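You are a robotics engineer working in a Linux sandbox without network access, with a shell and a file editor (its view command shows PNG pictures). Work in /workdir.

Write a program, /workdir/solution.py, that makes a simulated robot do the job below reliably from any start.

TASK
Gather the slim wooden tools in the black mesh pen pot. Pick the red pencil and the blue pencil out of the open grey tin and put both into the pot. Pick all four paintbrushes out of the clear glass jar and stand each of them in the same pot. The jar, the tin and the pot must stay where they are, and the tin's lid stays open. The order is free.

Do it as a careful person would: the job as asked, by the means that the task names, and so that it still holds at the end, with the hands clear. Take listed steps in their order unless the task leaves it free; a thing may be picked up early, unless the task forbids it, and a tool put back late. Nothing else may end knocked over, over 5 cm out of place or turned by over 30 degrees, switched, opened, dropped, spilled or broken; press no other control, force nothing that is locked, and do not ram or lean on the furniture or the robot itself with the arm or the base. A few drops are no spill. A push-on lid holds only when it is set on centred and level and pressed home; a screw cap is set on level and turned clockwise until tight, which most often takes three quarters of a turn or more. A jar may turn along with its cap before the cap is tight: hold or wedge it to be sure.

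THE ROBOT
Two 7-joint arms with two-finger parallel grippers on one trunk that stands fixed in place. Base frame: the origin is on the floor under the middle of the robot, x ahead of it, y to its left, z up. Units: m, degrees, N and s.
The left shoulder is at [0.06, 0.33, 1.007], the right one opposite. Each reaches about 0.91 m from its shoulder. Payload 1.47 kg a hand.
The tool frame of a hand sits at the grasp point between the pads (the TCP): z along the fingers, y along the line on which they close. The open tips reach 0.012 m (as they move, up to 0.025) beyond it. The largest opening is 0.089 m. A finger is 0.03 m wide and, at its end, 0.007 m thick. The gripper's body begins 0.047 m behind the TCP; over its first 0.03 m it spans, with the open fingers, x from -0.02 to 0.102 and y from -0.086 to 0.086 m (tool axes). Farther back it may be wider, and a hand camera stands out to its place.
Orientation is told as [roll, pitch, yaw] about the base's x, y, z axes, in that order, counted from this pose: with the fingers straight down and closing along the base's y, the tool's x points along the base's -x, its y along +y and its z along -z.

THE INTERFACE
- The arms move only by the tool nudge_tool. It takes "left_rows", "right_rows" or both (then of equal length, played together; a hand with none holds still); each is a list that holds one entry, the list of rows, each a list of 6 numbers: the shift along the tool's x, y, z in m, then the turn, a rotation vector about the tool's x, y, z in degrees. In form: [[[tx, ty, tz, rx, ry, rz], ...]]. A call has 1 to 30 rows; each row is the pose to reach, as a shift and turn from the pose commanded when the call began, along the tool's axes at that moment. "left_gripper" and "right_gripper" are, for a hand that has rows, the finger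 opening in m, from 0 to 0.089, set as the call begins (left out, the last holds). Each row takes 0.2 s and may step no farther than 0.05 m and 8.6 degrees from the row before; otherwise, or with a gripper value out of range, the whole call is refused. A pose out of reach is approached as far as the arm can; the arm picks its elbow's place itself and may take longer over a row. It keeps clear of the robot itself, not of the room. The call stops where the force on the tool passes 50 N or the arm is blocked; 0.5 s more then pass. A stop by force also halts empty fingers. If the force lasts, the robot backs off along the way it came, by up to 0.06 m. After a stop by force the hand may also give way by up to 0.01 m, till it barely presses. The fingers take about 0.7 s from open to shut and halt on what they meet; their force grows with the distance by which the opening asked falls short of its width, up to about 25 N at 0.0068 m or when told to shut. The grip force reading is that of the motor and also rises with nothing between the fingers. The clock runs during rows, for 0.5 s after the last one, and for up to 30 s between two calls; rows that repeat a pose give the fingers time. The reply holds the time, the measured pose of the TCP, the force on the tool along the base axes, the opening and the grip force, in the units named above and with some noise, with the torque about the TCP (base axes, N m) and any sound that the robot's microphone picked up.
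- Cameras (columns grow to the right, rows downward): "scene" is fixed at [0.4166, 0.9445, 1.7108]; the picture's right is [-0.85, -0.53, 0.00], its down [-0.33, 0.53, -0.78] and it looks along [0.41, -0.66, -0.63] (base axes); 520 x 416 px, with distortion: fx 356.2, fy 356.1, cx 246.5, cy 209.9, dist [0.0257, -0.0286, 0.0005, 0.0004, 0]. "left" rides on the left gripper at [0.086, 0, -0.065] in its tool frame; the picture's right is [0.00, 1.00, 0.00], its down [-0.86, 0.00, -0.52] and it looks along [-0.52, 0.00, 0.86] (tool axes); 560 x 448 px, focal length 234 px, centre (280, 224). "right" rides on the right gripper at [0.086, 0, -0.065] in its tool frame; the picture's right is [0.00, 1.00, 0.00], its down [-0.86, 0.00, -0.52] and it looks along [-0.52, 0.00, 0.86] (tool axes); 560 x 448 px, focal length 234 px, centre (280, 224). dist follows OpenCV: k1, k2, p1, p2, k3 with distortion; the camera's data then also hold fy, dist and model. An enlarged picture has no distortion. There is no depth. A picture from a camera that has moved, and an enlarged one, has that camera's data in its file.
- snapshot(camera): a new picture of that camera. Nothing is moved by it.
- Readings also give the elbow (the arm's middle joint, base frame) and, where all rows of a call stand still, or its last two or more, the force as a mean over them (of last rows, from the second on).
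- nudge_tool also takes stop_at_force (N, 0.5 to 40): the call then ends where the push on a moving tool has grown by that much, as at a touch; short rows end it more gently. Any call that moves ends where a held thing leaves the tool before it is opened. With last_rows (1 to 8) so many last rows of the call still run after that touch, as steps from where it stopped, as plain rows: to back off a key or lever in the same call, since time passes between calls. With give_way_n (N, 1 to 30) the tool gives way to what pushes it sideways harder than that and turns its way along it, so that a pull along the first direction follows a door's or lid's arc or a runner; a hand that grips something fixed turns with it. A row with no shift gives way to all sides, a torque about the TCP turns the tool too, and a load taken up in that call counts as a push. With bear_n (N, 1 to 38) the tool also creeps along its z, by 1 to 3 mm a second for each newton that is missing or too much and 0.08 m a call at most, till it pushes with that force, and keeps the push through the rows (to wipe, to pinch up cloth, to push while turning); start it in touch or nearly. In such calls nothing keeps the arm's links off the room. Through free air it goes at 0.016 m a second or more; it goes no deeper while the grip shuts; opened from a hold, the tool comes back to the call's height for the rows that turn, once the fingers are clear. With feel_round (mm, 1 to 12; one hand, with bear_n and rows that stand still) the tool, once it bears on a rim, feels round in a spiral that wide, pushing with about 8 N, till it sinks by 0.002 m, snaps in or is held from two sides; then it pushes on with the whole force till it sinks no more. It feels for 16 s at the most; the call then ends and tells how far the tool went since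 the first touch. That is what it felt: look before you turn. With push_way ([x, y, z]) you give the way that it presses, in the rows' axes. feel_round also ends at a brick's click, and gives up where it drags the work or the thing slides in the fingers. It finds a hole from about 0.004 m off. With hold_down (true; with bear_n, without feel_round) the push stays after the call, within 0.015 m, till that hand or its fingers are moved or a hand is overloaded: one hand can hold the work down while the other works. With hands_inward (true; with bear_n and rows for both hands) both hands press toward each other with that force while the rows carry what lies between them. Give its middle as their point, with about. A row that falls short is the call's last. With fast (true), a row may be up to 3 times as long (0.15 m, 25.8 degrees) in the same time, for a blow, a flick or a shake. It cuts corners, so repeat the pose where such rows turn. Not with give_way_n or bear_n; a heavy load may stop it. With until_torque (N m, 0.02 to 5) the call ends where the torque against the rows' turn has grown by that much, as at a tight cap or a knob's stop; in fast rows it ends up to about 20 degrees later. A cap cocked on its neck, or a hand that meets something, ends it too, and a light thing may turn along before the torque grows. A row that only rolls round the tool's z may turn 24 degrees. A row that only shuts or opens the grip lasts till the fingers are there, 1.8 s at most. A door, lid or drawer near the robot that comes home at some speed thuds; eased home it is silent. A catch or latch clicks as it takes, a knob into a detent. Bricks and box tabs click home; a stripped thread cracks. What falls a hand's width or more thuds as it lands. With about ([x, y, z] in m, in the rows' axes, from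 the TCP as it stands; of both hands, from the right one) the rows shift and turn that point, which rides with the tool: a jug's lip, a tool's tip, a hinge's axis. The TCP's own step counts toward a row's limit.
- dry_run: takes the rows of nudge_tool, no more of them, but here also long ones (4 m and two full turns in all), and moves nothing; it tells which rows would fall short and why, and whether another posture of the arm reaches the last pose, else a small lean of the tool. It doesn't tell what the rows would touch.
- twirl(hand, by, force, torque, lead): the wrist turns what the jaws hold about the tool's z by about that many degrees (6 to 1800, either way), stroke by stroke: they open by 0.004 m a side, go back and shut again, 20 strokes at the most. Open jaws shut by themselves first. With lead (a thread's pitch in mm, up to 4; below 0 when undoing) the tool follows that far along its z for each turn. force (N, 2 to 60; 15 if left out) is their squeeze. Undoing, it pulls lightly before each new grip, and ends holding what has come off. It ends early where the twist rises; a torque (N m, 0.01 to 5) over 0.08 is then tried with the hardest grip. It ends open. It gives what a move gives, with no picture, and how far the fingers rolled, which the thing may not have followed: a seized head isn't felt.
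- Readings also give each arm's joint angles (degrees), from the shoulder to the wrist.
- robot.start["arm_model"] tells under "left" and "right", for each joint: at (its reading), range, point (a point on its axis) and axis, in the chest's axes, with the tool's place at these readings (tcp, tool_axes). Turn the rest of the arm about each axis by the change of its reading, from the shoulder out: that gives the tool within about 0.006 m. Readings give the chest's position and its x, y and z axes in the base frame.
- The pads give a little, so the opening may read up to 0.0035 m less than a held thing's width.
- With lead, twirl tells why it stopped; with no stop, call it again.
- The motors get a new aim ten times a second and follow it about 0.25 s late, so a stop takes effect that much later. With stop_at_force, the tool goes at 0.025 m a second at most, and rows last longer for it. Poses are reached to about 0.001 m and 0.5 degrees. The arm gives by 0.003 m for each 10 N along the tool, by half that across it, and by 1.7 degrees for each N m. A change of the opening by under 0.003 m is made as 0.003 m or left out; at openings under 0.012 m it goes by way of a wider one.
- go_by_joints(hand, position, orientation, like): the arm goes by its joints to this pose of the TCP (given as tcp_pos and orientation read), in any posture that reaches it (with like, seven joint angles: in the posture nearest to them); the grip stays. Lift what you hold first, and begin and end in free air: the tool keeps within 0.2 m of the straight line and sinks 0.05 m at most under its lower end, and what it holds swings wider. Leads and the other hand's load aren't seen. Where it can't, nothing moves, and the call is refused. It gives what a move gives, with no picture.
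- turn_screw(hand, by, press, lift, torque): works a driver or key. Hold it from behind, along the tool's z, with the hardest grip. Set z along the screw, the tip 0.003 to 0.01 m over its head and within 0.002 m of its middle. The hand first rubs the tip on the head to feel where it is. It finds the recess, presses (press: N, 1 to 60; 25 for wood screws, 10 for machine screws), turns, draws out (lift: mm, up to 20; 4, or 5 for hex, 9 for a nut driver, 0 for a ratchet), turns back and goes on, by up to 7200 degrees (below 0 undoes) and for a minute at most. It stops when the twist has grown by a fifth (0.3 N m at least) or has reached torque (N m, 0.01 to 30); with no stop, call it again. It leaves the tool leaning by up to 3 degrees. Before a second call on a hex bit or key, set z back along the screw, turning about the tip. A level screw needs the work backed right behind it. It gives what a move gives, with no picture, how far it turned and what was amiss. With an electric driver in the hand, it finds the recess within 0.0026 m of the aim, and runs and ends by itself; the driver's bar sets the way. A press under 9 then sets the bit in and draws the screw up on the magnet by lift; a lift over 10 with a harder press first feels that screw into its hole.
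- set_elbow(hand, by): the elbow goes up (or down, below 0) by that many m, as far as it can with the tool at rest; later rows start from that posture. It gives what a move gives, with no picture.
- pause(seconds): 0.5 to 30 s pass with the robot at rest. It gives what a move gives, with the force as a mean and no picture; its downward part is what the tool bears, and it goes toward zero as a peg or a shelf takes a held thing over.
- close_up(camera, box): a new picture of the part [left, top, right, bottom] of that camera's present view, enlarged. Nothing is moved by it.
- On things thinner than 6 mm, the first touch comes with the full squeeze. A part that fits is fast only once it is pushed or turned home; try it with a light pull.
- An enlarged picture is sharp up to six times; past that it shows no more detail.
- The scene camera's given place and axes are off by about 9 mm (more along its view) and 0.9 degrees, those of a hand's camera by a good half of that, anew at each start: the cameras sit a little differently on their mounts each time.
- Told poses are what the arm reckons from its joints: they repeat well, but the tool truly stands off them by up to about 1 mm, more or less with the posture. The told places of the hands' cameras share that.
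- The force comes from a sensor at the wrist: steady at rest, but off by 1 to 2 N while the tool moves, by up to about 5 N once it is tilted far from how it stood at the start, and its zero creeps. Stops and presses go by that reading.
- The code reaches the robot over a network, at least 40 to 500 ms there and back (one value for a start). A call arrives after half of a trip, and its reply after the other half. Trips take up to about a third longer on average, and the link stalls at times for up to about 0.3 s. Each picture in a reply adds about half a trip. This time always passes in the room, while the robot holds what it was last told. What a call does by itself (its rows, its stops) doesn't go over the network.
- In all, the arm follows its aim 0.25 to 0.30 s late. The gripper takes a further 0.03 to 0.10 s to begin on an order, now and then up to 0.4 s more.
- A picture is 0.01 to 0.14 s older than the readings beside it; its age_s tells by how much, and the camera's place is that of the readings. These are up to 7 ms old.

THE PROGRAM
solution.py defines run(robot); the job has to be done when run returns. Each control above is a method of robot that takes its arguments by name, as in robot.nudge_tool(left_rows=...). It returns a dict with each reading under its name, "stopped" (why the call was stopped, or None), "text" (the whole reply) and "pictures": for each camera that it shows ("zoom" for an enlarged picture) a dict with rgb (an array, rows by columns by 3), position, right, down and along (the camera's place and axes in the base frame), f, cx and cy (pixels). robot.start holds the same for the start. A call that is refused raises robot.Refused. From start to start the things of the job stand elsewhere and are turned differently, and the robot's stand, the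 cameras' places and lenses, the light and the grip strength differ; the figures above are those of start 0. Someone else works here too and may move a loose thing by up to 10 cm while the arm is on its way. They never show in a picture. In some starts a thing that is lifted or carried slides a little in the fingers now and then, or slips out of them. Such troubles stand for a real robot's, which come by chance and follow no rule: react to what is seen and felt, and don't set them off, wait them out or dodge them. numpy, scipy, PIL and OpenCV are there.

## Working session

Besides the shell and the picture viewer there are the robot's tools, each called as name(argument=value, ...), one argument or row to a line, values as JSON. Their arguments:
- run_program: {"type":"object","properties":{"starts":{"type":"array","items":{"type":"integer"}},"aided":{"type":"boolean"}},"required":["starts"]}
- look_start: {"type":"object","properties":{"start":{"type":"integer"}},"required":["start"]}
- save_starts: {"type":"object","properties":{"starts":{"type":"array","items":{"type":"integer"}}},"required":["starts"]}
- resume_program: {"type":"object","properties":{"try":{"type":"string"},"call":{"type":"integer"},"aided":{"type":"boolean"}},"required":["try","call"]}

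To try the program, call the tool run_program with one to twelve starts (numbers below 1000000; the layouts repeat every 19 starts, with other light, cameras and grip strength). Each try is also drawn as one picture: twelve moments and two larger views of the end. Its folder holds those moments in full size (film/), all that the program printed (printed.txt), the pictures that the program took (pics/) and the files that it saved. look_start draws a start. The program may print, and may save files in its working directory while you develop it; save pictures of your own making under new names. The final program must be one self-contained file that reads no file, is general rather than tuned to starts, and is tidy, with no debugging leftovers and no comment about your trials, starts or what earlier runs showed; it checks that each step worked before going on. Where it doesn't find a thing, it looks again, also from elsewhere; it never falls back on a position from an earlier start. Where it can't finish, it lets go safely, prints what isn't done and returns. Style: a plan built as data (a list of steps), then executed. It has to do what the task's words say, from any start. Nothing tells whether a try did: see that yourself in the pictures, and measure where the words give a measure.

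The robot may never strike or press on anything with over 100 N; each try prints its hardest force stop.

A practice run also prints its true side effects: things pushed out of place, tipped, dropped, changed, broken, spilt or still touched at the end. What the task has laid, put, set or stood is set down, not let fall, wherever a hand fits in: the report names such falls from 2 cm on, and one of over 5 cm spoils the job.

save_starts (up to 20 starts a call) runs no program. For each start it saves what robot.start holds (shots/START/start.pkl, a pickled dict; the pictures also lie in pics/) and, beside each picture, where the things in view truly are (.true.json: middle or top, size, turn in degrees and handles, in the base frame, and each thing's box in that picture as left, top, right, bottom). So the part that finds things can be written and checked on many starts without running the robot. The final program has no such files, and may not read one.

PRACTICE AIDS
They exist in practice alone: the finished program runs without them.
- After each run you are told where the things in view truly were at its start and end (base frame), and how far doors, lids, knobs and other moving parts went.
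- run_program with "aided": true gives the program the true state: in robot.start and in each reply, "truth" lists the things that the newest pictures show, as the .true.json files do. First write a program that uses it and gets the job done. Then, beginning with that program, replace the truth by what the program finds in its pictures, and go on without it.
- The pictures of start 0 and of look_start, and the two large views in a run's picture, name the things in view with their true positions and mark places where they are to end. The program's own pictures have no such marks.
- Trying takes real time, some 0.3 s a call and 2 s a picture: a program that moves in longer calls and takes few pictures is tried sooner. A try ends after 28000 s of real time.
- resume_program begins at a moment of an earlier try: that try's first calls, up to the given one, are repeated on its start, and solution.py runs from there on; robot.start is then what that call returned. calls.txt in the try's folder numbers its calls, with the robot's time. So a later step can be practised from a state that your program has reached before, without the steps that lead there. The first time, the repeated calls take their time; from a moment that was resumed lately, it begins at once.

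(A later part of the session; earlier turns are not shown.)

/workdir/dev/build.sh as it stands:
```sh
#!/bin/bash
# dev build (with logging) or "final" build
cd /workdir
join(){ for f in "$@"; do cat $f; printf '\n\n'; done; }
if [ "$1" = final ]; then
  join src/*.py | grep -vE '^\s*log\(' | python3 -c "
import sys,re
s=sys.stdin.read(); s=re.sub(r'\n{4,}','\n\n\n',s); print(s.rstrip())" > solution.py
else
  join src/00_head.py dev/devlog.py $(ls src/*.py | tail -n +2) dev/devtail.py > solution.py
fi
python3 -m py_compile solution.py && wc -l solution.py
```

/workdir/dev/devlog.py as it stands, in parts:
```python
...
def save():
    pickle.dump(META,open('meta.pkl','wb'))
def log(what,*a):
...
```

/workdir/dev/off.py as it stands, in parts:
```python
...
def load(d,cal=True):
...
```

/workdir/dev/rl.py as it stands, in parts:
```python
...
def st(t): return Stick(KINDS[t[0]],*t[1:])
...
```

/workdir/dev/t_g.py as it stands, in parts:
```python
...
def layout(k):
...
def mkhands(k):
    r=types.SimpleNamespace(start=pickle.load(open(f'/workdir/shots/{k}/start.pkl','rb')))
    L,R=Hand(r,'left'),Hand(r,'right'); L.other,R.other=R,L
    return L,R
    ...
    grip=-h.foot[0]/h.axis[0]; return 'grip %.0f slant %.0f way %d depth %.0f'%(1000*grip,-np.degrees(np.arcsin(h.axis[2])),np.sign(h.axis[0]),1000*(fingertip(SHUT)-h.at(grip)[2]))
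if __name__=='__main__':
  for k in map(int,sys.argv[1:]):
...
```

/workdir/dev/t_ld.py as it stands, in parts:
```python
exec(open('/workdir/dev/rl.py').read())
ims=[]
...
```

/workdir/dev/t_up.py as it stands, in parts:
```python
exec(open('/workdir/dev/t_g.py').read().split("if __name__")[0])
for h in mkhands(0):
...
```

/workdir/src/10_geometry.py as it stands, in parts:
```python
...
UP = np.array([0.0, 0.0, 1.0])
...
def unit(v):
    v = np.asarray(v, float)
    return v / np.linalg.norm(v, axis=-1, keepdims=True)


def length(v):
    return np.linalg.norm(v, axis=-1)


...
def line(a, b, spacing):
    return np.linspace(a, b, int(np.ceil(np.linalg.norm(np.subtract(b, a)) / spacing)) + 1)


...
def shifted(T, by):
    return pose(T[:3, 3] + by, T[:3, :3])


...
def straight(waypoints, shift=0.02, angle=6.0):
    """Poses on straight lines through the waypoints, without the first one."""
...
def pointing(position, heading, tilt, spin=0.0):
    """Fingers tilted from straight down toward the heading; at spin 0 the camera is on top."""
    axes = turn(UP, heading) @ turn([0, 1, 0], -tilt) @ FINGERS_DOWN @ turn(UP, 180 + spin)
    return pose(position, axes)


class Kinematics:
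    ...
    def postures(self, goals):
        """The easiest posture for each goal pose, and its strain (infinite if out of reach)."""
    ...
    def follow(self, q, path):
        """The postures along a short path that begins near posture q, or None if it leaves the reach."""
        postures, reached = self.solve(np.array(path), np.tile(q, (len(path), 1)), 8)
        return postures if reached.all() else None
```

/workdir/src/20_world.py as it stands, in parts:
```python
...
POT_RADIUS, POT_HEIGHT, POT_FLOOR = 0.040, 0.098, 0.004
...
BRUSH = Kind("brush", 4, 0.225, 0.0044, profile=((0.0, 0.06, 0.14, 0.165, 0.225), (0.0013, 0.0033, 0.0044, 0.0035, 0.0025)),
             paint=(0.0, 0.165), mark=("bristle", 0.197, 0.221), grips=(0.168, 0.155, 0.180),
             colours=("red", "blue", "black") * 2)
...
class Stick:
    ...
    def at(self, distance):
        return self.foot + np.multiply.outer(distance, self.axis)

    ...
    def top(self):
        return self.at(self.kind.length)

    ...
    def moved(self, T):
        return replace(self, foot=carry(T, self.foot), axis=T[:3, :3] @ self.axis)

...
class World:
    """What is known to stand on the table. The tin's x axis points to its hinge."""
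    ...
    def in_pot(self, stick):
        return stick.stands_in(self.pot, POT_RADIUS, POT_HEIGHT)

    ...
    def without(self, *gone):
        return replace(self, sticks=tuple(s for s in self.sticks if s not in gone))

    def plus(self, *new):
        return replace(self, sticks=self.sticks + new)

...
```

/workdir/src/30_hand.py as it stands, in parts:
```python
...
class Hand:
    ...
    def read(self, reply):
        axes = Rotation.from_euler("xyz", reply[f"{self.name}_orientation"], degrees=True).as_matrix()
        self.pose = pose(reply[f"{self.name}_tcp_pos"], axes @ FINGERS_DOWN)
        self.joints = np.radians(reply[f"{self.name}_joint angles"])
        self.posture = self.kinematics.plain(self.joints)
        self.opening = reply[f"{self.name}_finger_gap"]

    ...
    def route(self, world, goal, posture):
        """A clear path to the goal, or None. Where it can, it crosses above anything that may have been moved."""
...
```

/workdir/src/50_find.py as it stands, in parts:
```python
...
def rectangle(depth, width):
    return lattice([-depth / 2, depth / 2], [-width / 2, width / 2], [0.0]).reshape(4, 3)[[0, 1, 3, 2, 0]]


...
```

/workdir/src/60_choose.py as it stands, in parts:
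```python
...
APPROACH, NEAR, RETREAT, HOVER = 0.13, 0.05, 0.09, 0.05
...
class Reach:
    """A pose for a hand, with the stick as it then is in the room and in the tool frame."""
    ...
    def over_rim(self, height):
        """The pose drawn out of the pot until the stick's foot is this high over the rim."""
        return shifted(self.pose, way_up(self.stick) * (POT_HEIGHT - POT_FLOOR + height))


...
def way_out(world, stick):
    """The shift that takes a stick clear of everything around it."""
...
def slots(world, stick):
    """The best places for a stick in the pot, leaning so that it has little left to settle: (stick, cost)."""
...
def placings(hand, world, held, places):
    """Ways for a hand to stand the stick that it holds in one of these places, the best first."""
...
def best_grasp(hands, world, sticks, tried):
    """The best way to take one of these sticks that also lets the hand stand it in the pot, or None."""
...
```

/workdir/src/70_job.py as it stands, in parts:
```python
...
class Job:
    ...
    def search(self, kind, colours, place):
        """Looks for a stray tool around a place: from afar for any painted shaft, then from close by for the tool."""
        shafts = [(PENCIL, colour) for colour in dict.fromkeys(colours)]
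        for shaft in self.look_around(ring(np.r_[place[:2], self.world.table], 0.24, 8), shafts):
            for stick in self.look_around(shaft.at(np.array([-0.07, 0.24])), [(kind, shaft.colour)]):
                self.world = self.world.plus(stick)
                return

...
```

View /workdir/dev/m.png

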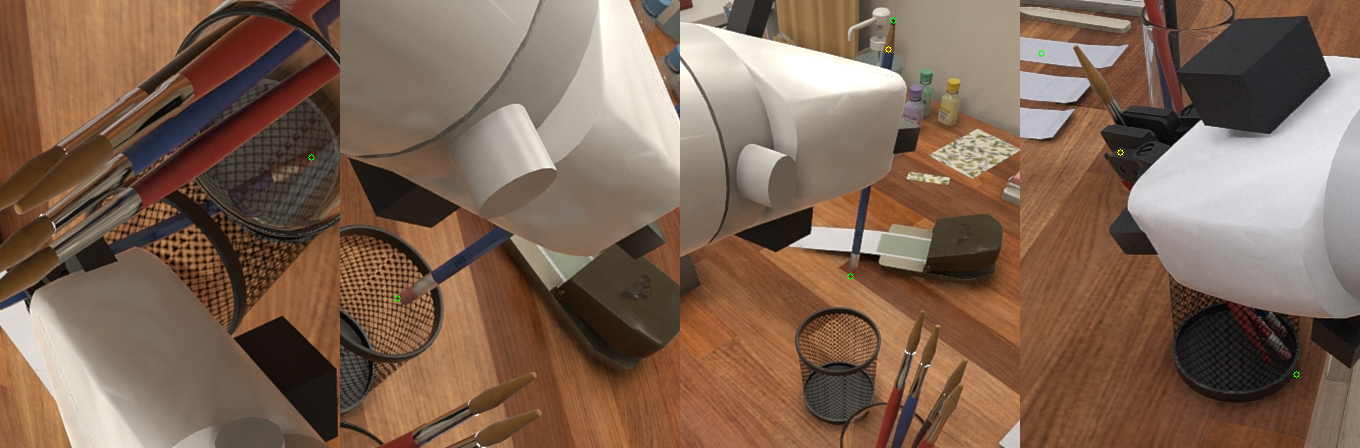

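```bash
cd /workdir; cat > dev/mkplans.py <<'EOF'
exec(open('/workdir/dev/t_g.py').read().rsplit("if __name__",1)[0])
from multiprocessing import Pool
def plans(k):
    w=layout(k); hands=mkhands(k); out=[]
    for n in range(6):
        todo=[s for s in w.sticks if not w.in_pot(s)]
        todo=[s for s in todo if s.kind is todo[0].kind][:1 if n<2 else 9]
        g=best_grasp(hands,w,todo,[])
        if g is None: out.append(None); break
        w2=w.without(g.stick); p=next(placings(g.hand,w2,g.held,slots(w2,g.stick)))
        pl=lambda s:(s.kind.name,s.colour,s.foot,s.axis,s.score)
        out.append(dict(k=k,hand=g.hand.name,gpose=g.pose,gq=g.posture,stick=pl(g.stick),held=pl(g.held),ppose=p.pose,pq=p.posture,place=pl(p.stick),pcost=p.cost,gcost=g.cost,known=[pl(s) for s in w2.sticks],pot=w.pot,jar=w.jar,tin=w.tin))
        s=p.stick; mouth=s.at((POT_HEIGHT-.007)/s.axis[2]); d=unit((s.axis*[1,1,0]))
        w=w2.plus(replace(s,foot=s.foot-.003*UP,axis=unit(mouth+.008*d-s.foot+.003*UP)))
    return out
if __name__=='__main__':
    with Pool(2) as P: A=P.map(plans,list(map(int,sys.argv[1:])) or range(19),1)
    pickle.dump(A,open('/workdir/dev/plans.pkl','wb'))
    for a in A: print(a[0]['k'],' '.join('none' if x is None else '%s%.1f/%.1f'%(x['hand'][0],x['gcost'],x['pcost']) for x in a))
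EOF
cat > dev/t_path.py <<'EOF'
exec(open('/workdir/dev/rl.py').read())
exec(open('/workdir/dev/t_g.py').read().rsplit("if __name__",1)[0].split('\n',1)[1])
import matplotlib; matplotlib.use('Agg'); import matplotlib.pyplot as plt
A=pickle.load(open('dev/plans.pkl','rb')); fig,ax=plt.subplots(3,7,figsize=(19,10)); ax=ax.ravel(); stats=[]
for a,x in zip(A,ax):
    hands=mkhands(a[0]['k'])
    for e in filter(None,a):
        for h in hands:
            h.aim=h.pose=pointing([0.42,0.45*h.side,1.17],-60*h.side,15); h.posture=h.kinematics.postures([h.pose])[0][0]; h.opening=0.007; h.held=None
        w=World(.8,e['pot'],e['jar'],e['tin'],tuple(st(s) for s in e['known'])); s=st(e['stick']); h=hands[e['hand']=='right']; h.held=st(e['held'])
        h.aim=h.pose=shifted(e['gpose'],way_out(w,s)); h.posture=h.kinematics.follow(e['gq'],straight([e['gpose'],h.pose]))[-1]
        goal=Reach(h,e['ppose'],e['pq'],st(e['place']),h.held,0).over_rim(HOVER); path=h.route(w,goal,h.kinematics.postures([goal])[0][0])
        if path is None: print('no route',e['k'],s.name); continue
        S=[h.held.moved(T) for T in [h.aim]+path]; m=np.array([t.middle for t in S]); low=np.array([min(t.foot[2],t.top[2]) for t in S])-.8
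        x.scatter(-m[:,1],m[:,0],c=low,s=9,vmin=.08,vmax=.3,cmap='jet'); stats.append((s.kind is BRUSH,len(path),low.mean(),low.max(),length(np.diff(m,axis=0)).sum(),length(m[-1]-m[0])))
    t=w.tin[:3,3]; x.add_patch(plt.Rectangle((-t[1]-.095,t[0]-.065),.19,.13,fill=False)); x.plot([-t[1]-.095,-t[1]+.095],[t[0]+.09]*2,'k')
    x.add_patch(plt.Circle((-w.pot[1],w.pot[0]),.04,fill=False)); x.add_patch(plt.Circle((-w.jar[1],w.jar[0]),.032,fill=False)); x.axhline(t[0]-.147,color='r'); x.set_xlim(-.43,.36); x.set_ylim(.38,.9); x.set_aspect('equal'); x.set_title(str(a[0]['k'])); x.set_xticks([]); x.set_yticks([])
plt.tight_layout(); plt.savefig('dev/m.png',dpi=75); S=np.array(stats)
for b in(0,1): print('brush' if b else 'pencil','rows, mean low, max low, length, chord',S[S[:,0]==b][:,1:].mean(0),S[S[:,0]==b][:,1:].max(0))
EOF
python3 -c "import matplotlib; print(matplotlib.__version__)"; export OMP_NUM_THREADS=1 OPENBLAS_NUM_THREADS=1; time python3 dev/mkplans.py
```

```text
0 l2.7/2.9 l6.1/3.7 r4.8/2.5 r1.7/1.9 r4.2/4.1 r1.1/3.8
1 l2.7/3.3 l7.4/3.0 r5.0/2.6 r1.8/1.7 r4.0/4.3 r1.2/3.6
2 l2.8/3.1 l6.2/3.7 r5.3/2.7 r1.8/1.8 r3.9/3.7 r1.1/2.6
3 l4.0/2.3 l7.4/2.7 r5.0/2.9 r1.7/2.2 r3.8/4.2 r1.0/3.0
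4 l2.7/3.2 l6.1/3.7 r4.7/2.9 r2.1/1.8 r6.5/2.9 r1.6/3.5
5 l2.7/3.1 l6.1/3.7 r5.0/2.8 r1.8/1.9 r4.0/4.1 r1.2/3.3
6 l2.6/3.3 l6.0/3.8 r4.8/2.7 r1.9/2.1 r4.0/4.1 r1.3/3.6
7 l2.7/3.1 l6.1/3.7 r4.7/2.9 r2.1/1.8 r6.5/2.9 r1.6/3.4
8 l2.7/3.1 l6.1/3.7 r4.5/3.1 r2.1/3.2 r5.0/4.9 r1.6/4.4
9 l2.7/3.0 l6.1/3.8 r5.0/2.4 r1.7/1.9 r4.2/4.1 r1.1/3.9
10 l2.7/3.1 l6.1/3.4 l6.4/2.8 l3.3/2.4 r5.0/4.9 l1.8/2.9
11 l2.7/3.3 l6.1/3.8 r4.7/3.3 r2.1/2.3 r6.5/2.7 r1.6/3.3
12 l2.7/2.7 l6.1/3.4 r5.0/2.8 r1.8/1.9 r3.9/4.1 r1.2/3.1
13 l2.6/3.3 l6.0/3.7 r4.8/2.6 r1.8/1.9 r4.1/4.4 r1.2/4.1
14 l2.8/2.9 l6.2/3.6 l6.2/2.3 l3.2/3.2 r5.3/4.5 l1.8/3.8
15 l4.4/2.4 l6.1/3.7 r5.0/2.2 r1.8/1.9 r3.9/3.8 l2.0/3.2
16 l2.7/3.3 l6.2/3.6 l5.0/2.5 r2.1/2.4 r6.5/2.6 r1.7/3.0
17 l2.7/3.2 l6.1/3.7 r4.7/2.9 r2.1/1.8 r6.5/2.9 r1.6/3.5
18 l2.7/3.1 l6.1/3.6 r5.3/2.9 r1.8/3.0 r3.9/3.5 r1.2/3.1Traceback (most recent call last):
  File "<string>", line 1, in <module>
    import matplotlib; print(matplotlib.__version__)
    ^^^^^^^^^^^^^^^^^
ModuleNotFoundError: No module named 'matplotlib'

real	6m48.036s
user	12m50.949s
sys	0m1.637s
```

```bash
cd /workdir; python3 - <<'EOF'
s=open('dev/t_path.py').read()
s=s.replace("import matplotlib; matplotlib.use('Agg'); import matplotlib.pyplot as plt\n","")
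s=s.replace("fig,ax=plt.subplots(3,7,figsize=(19,10)); ax=ax.ravel(); stats=[]","ax=[np.full((208,316,3),255,np.uint8) for _ in range(20)]; stats=[]\nP=lambda p:(int((.43-p[1])*400),int((.9-p[0])*400))")
s=s.replace("x.scatter(-m[:,1],m[:,0],c=low,s=9,vmin=.08,vmax=.3,cmap='jet');","[cv2.circle(x,P(q),2,cv2.applyColorMap(np.uint8([[np.clip((z-.08)/.22,0,1)*255]]),cv2.COLORMAP_JET)[0,0,::-1].tolist(),-1) for q,z in zip(m,low)];")
a=s.index("    t=w.tin[:3,3]"); b=s.index("for b in(0,1)")
s=s[:a]+'''    t=w.tin[:3,3]; cv2.rectangle(x,P(t-[.065,.095,0]),P(t+[.065,.095,0]),(0,0,0)); cv2.line(x,P(t+[.09,-.095,0]),P(t+[.09,.095,0]),(0,0,0),2)
    cv2.circle(x,P(w.pot),16,(0,0,0)); cv2.circle(x,P(w.jar),13,(0,0,0)); cv2.line(x,P([t[0]-.147,.5]),P([t[0]-.147,-.5]),(255,0,0)); cv2.putText(x,str(a[0]['k']),(4,16),0,.5,(0,0,0)); x[:,-1]=128; x[-1]=128
Image.fromarray(np.vstack([np.hstack(ax[i:i+5]) for i in range(0,20,5)])).save('dev/m.png'); S=np.array(stats)
'''+s[b:]
open('dev/t_path.py','w').write(s)
EOF
time python3 dev/t_path.py
```

```text
pencil rows, mean low, max low, length, chord [30.6316  0.1664  0.1971  0.4167  0.3171] [47.      0.1948  0.2338  0.6054  0.4721]
brush rows, mean low, max low, length, chord [26.5921  0.2003  0.2519  0.3275  0.2557] [60.      0.2669  0.3472  0.6658  0.4349]
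real	0m31.083s
user	0m31.091s
sys	0m0.156s
```

View /workdir/dev/m.png

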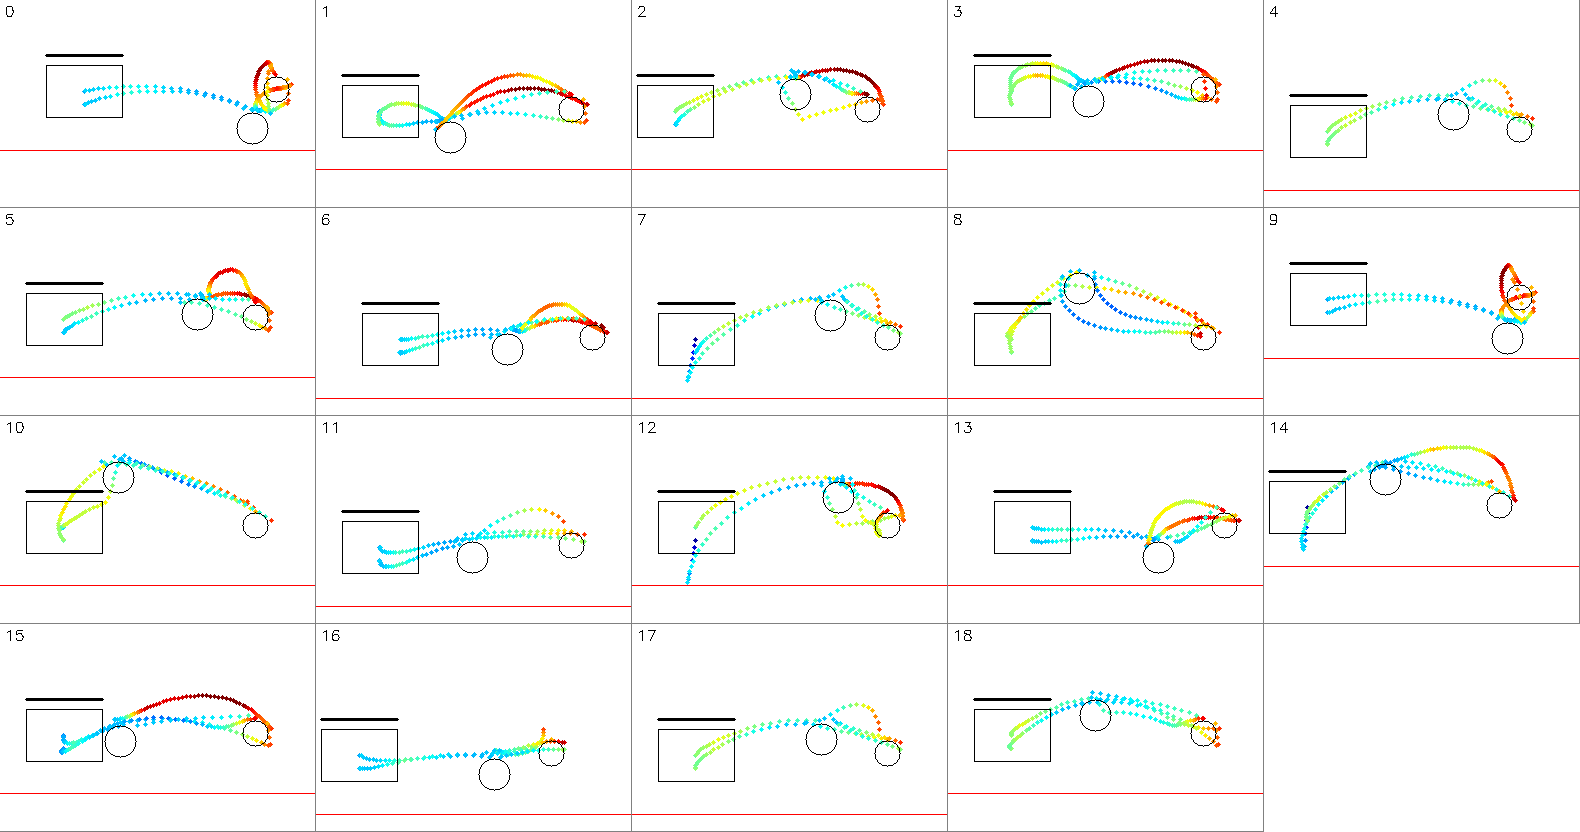

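```bash
cd /workdir; python3 - <<'EOF'
import re,glob,numpy as np
n=0
for f in sorted(glob.glob('runs/0*/log.txt')):
    seq={}
    step=''
    for i,l in enumerate(open(f)):
        if l.startswith('=='): step=l[3:24]
        if 'truth' in l[:14]:
            for name,x,y,z in re.findall(r'(pot|jar|tin)\[(-?\d+), (-?\d+), (-?\d+)\]',l):
                p=np.array([int(x),int(y)])
                if name in seq and np.hypot(*(p-seq[name]))>20: print(f[5:-8],step,'line',i,name,seq[name],'->',p)
                seq[name]=p
    n+=bool(seq)
print(n,'runs with truth')
EOF
grep -l "has been moved" runs/02[78]*/log.txt runs/01[0-4]*/log.txt; grep -c "left the" runs/01[0-4]*/log.txt runs/02[78]*/log.txt | grep -v ":0" | tr '\n' ' '
```

```text
011_start10 stand paintbrush 1 of line 277 pot [747 133] -> [694 132]
97 runs with truth
runs/028_start75/log.txt
runs/011_start10/log.txt
runs/011_start13/log.txt
runs/011_start5/log.txt
runs/011_start9/log.txt
runs/014_start23/log.txt
runs/014_start37/log.txt
runs/012_start5/log.txt:1 runs/014_start22/log.txt:1 runs/027_start56/log.txt:2 runs/027_start63/log.txt:2 runs/028_start70/log.txt:1 runs/028_start71/log.txt:1 runs/028_start75/log.txt:1 runs/028_start76/log.txt:1 
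```

```bash
cd /workdir; cat dev/x_slip.py | cut -c1-200; cat dev/xbuild.sh dev/devtail.py; python3 - <<'EOF'
import re,glob,numpy as np
for f in sorted(glob.glob('runs/0*/log.txt')):
    L=open(f).read().split('\n'); name=''; last=''
    for i,l in enumerate(L):
        if l.startswith('  grasp'): name=re.search(r'\| (\w+ \w+) \d',l).group(1)
        if ('FORCED' in l) or ('left the' in l and 'FORCED' not in ''.join(L[max(0,i-4):i]) and 'did not close' not in L[i-1]):
            pos=re.search(r'\[(\d+, -?\d+, \d+)\]',l if 'play' in l else L[i-1]); res='?'
            for m in L[i+1:]:
                if m.startswith('==') : res='END'; break
                if m.startswith('  grasp') and name in m: res='took '+re.search(r'mid\[[^]]*\]',m).group(0); break
                if 'seen in around '+name in m: res='seen '+re.search(r'mid\[[^]]*\]',m).group(0); break
            print(f[5:-8],'F' if 'FORCED' in l else 'R',name,pos and pos.group(1),res)
EOF
```

```text
_play=Hand.play; SL={'n':0,'rng':None}
def play(self,path,opening=None,**o):
    if SL['rng'] is None: SL['rng']=np.random.default_rng(int(time.time()*1000)%100000+int(abs(self.robot.start['left_tcp_pos'][0])*1e4))
    r=SL['rng']
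    if self.held and opening is None and len(path)>3 and SL['n']<4 and r.random()<0.02*min(len(path),14):
        SL['n']+=1; k=r.integers(2,len(path))
        st=_play(self,path[:k],**o)
        if st: return st
        note('FORCED SLIP',sdesc(self.held.moved(self.pose)))
        _play(self,[self.aim]*5,0.03); _play(self,[self.aim]*5,0.0); return 'slipped'
    return _play(self,path,opening,**o)
Hand.play=play
#!/bin/bash
cd /workdir; dev/build.sh; python3 - "$1" <<'P'
import sys
s=open('/workdir/solution.py').read()
s=s.replace("def run(robot):\n    try: _run",open(sys.argv[1]).read()+"def run(robot):\n    try: _run")
open('/workdir/solution.py','w').write(s)
P
python3 -m py_compile solution.py
_run=run
def run(robot):
    try: _run(Spy(robot))
    finally:
        save(); note('end real %.0f s'%(time.time()-T0))
006_start5 R blue pencil 620, 221, 911 ?
007_start5 R blue pencil 657, -67, 939 ?
012_start5 R red pencil 676, 94, 1038 seen mid[667, 117, 835]
014_start22 R red brush 732, 5, 1136 seen mid[616, -54, 804]
019_start21 R blue pencil 758, 53, 1072 seen mid[890, 98, 815]
019_start21 R red pencil 590, 280, 908 took mid[590, 319, 805]
019_start21 R red pencil 631, 260, 1018 seen mid[616, 270, 840]
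022_start38 F black brush 699, -305, 1151 seen mid[705, -438, 803]
022_start38 F black brush 611, -165, 1002 END
022_start38 F blue brush 713, -270, 1204 seen mid[722, -147, 804]
022_start39 F blue pencil 600, 114, 988 END
022_start39 F red pencil 642, 132, 1090 took mid[663, 249, 806]
022_start39 F red pencil 638, 296, 999 seen mid[668, 238, 834]
022_start39 F red pencil 649, 274, 890 seen mid[669, 238, 834]
022_start40 F blue pencil 714, 176, 1045 seen mid[715, 155, 803]
022_start40 F blue pencil 752, 151, 1014 seen mid[775, 175, 805]
022_start41 F blue pencil 672, 228, 1016 took mid[671, 266, 807]
022_start41 F blue pencil 668, 236, 855 took mid[670, 265, 807]
022_start41 F red pencil 699, 123, 1038 seen mid[778, 165, 804]
022_start41 F black brush 702, -255, 1191 seen mid[594, -252, 805]
022_start42 F red brush 664, -44, 1010 END
022_start42 F black brush 612, -221, 1186 took mid[561, -211, 922]
022_start42 F blue brush 672, -193, 1100 seen mid[726, -154, 804]
022_start43 F red pencil 602, 225, 1016 took mid[596, 263, 806]
022_start43 F red pencil 696, -74, 1037 END
022_start43 F blue brush 590, -219, 1178 seen mid[680, -331, 806]
022_start43 F black brush 683, -71, 1017 END
022_start44 R blue pencil 570, 176, 980 took mid[566, 219, 806]
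022_start44 F black brush 635, -200, 1108 seen mid[745, -155, 805]
022_start44 F blue brush 616, -281, 1194 seen mid[752, -237, 804]
022_start44 R blue brush 802, -231, 876 seen mid[752, -236, 805]
022_start44 F black brush 667, -125, 1037 seen mid[633, -142, 805]
022_start44 R black brush 689, -144, 875 seen mid[637, -139, 804]
022_start44 F blue brush 603, -10, 1094 END
022_start45 R blue pencil 579, 224, 1018 took mid[564, 268, 807]
022_start45 F blue pencil 564, 215, 906 took mid[564, 266, 807]
022_start45 F blue pencil 697, 131, 1067 seen mid[741, 116, 805]
022_start45 F blue pencil 754, 96, 971 seen mid[742, 116, 805]
022_start45 F blue pencil 588, 6, 1010 seen mid[577, 7, 804]
023_start46 F blue pencil 778, 142, 1057 seen mid[883, 192, 805]
023_start46 F red pencil 541, 227, 946 took mid[539, 265, 806]
023_start46 R red pencil 572, 214, 1014 took mid[536, 265, 806]
023_start46 F red pencil 781, 137, 1139 seen mid[911, 251, 803]
023_start46 F red brush 572, -257, 1059 END
023_start47 F red brush 680, -238, 1194 seen mid[758, -512, 803]
023_start47 F black brush 675, -195, 1087 seen mid[592, -255, 801]
023_start47 F red brush 623, -225, 1119 seen mid[752, -276, 801]
023_start47 F red brush 614, -199, 1095 seen mid[843, -284, 804]
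023_start48 R blue pencil 692, 238, 1040 took mid[606, 262, 805]
023_start48 F red pencil 683, 245, 1035 seen mid[641, 231, 834]
023_start48 F red pencil 634, 199, 913 seen mid[641, 244, 832]
023_start48 F red pencil 822, 110, 1064 seen mid[921, 115, 805]
023_start48 F blue pencil 805, 131, 1020 END
023_start49 R blue pencil 573, 229, 907 took mid[571, 267, 806]
023_start49 F blue pencil 587, 201, 975 END
023_start49 F blue pencil 578, 46, 1048 seen mid[700, 39, 803]
023_start49 F red brush 596, 57, 1025 END
023_start49 F black brush 605, -179, 1164 took mid[576, -195, 922]
023_start49 R blue brush 625, -50, 941 seen mid[643, -9, 849]
023_start50 F blue pencil 706, 92, 1089 seen mid[841, 111, 806]
023_start50 F red pencil 590, 228, 853 took mid[588, 269, 806]
023_start50 F blue pencil 616, 28, 1010 seen mid[655, 12, 803]
023_start50 F red brush 759, -72, 1130 seen mid[870, -155, 802]
023_start51 F blue pencil 668, 27, 1038 seen mid[733, 11, 804]
023_start51 R red pencil 646, 116, 1005 took mid[623, 189, 806]
023_start51 F blue pencil 586, -98, 980 END
023_start51 F red brush 619, -307, 1073 took mid[624, -279, 926]
023_start51 F red brush 610, -294, 1077 took mid[629, -274, 921]
023_start52 F blue pencil 682, 276, 881 took mid[679, 315, 807]
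023_start52 F blue pencil 685, 263, 972 took mid[677, 314, 807]
023_start52 F blue pencil 771, 135, 1045 END
023_start52 F red brush 789, 145, 1009 END
023_start53 F blue pencil 690, 236, 1043 seen mid[794, 266, 859]
023_start53 F blue brush 660, -234, 1154 seen mid[826, -192, 804]
023_start53 F red brush 646, -192, 1034 seen mid[773, -235, 805]
023_start53 R red brush 702, -128, 1146 seen mid[773, -235, 805]
023_start54 F red pencil 542, 279, 907 took mid[541, 317, 806]
023_start54 F red pencil 556, -34, 952 END
023_start54 F red brush 570, -204, 1042 seen mid[662, -42, 805]
023_start54 F red brush 564, -164, 1204 seen mid[662, -42, 805]
023_start55 F blue pencil 632, -44, 930 END
023_start55 F red pencil 682, -51, 1053 seen mid[771, -63, 801]
023_start55 F red pencil 757, -62, 919 seen mid[769, -61, 802]
023_start55 F red pencil 757, -63, 859 seen mid[769, -62, 802]
027_start56 R red pencil 591, 229, 986 took mid[588, 272, 804]
027_start56 R blue brush 712, 49, 1145 seen mid[787, 24, 809]
027_start63 R red brush 597, -90, 1097 END
028_start70 R blue pencil 627, -2, 1040 seen mid[691, -11, 803]
028_start71 R red pencil 765, 198, 1079 END
028_start75 R blue pencil 623, 227, 905 took mid[623, 266, 805]
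028_start76 R red brush 659, -443, 1156 ?
```

```bash
cd /workdir; grep -n -B3 -m1 "  load.*brush" runs/028_start72/log.txt | cut -c1-150; T=$(grep -B3 -m1 "  load.*brush" runs/028_start72/log.txt | grep -o 't=[0-9]*' | tail -1 | cut -c3-); grep -E " ($T|$((T+1))|$((T+2)))\.[0-9] s" runs/028_start72/calls.txt; cat > solution.py <<'EOF'
def run(robot):
    robot.nudge_tool(right_rows=[[[0,0,0,0,0,0]]*5], right_gripper=0.03)
    robot.pause(seconds=2)
    robot.snapshot(camera="left")
EOF
```

```text
140-  placing right c=2.2 at [668, 128, 980] head 82 down 29 q=[9, 43, 28, 79, 54, 37, -74] | grip 180.0 slant 12.0 way 1 depth 3.8 | red brush 1.09 f
141-    play r t=311.5 [682, 93, 1152] miss 0.6 0.2 gap 0.0075 F [0.6, -0.3, 0.2] [36, 31, -18, 67, 67, 57, -66]  
142-    play r t=313.1 [692, 141, 1123] miss 1.0 0.2 gap 0.0075 F [-0.1, 0.0, 0.1] [33, 44, -14, 51, 69, 62, -58]  
143:  load grip 180.0 slant 11.7 way 1 depth 5.7 | red brush 1.21 foot[625, 117, 952] mid[668, 142, 1053] lean 26 to 30 | pot [630, 107, 801] 0.65 pic
137 313.1 s nudge_tool
138 313.1 s close_up
139 313.2 s close_up
140 315.8 s nudge_tool
141 315.9 s close_up
```

resume_program(
  try="028_start72",
  call=137,
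)

```text
start 72: the program ran to its end; ended at 318 s after 3 calls; force stops 0; side effects: none; picture: runs/029_start72/film.png
truly, at the start (base frame, m): art brush middle [0.631, -0.23, 0.926], turned -72.0 degrees; pen pot top [0.628, 0.108, 0.804], turned 155.0 degrees; display stand middle [1.253, 0.605, 0.935], turned -90.0 degrees; art brush middle [0.642, -0.224, 0.926], turned -40.0 degrees; art brush middle [0.647, -0.207, 0.926], turned 7.0 degrees; art brush middle [0.64, -0.197, 0.924], turned 4.0 degrees; pencil middle [0.622, 0.27, 0.806], turned -90.0 degrees; pencil middle [0.588, 0.27, 0.806], turned -90.0 degrees; pen pot middle [0.628, 0.108, 0.849], turned 155.0 degrees; brush jar middle [0.625, -0.21, 0.875], turned -90.0 degrees; cash tin lid middle [0.706, 0.27, 0.924], turned to 105.0 degrees (shut 0.0, open 105.0)
truly, at the end (base frame, m): art brush middle [0.649, 0.131, 0.898], turned 27.0 degrees; pen pot top [0.628, 0.108, 0.804], turned 155.0 degrees; display stand middle [1.253, 0.605, 0.935], turned -90.0 degrees; art brush middle [0.642, -0.224, 0.926], turned -38.0 degrees; art brush middle [0.647, -0.207, 0.926], turned 5.0 degrees; art brush middle [0.64, -0.197, 0.924], turned 3.0 degrees; pencil middle [0.641, 0.118, 0.876], turned 28.0 degrees; pencil middle [0.644, 0.111, 0.876], turned 28.0 degrees; cash tin lid middle [0.706, 0.27, 0.924], turned to 105.0 degrees (shut 0.0, open 105.0); pen pot middle [0.628, 0.108, 0.849], turned 155.0 degrees; cash tin middle [0.622, 0.27, 0.829], turned -90.0 degrees; holder strip middle [0.901, 0.075, 0.809], its own corners [[0.809, 0.176, 0.802], [0.949, -0.051, 0.813], [0.992, -0.024, 0.813], [0.852, 0.203, 0.802]], 100% lying open; smeared price tag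 middle [0.787, 0.415, 0.802], turned -81.0 degrees; tag topper punch middle [0.959, -0.018, 0.812], turned -59.0 degrees; tag topper punch lever middle [0.974, -0.044, 0.836], turned to -0.0 degrees (shut 0.0, open 11.0); brush jar middle [0.625, -0.21, 0.875], turned -90.0 degrees
truly, parts that move: cash tin lid turns from 0 (shut) to 105 (open) degrees: 105 at the start, 105 to 105 on the way, 105 at the end; tag topper punch lever turns from 0 (shut) to 11 (open) degrees: -0 at the start, -0 to -0 on the way, -0 at the end
```

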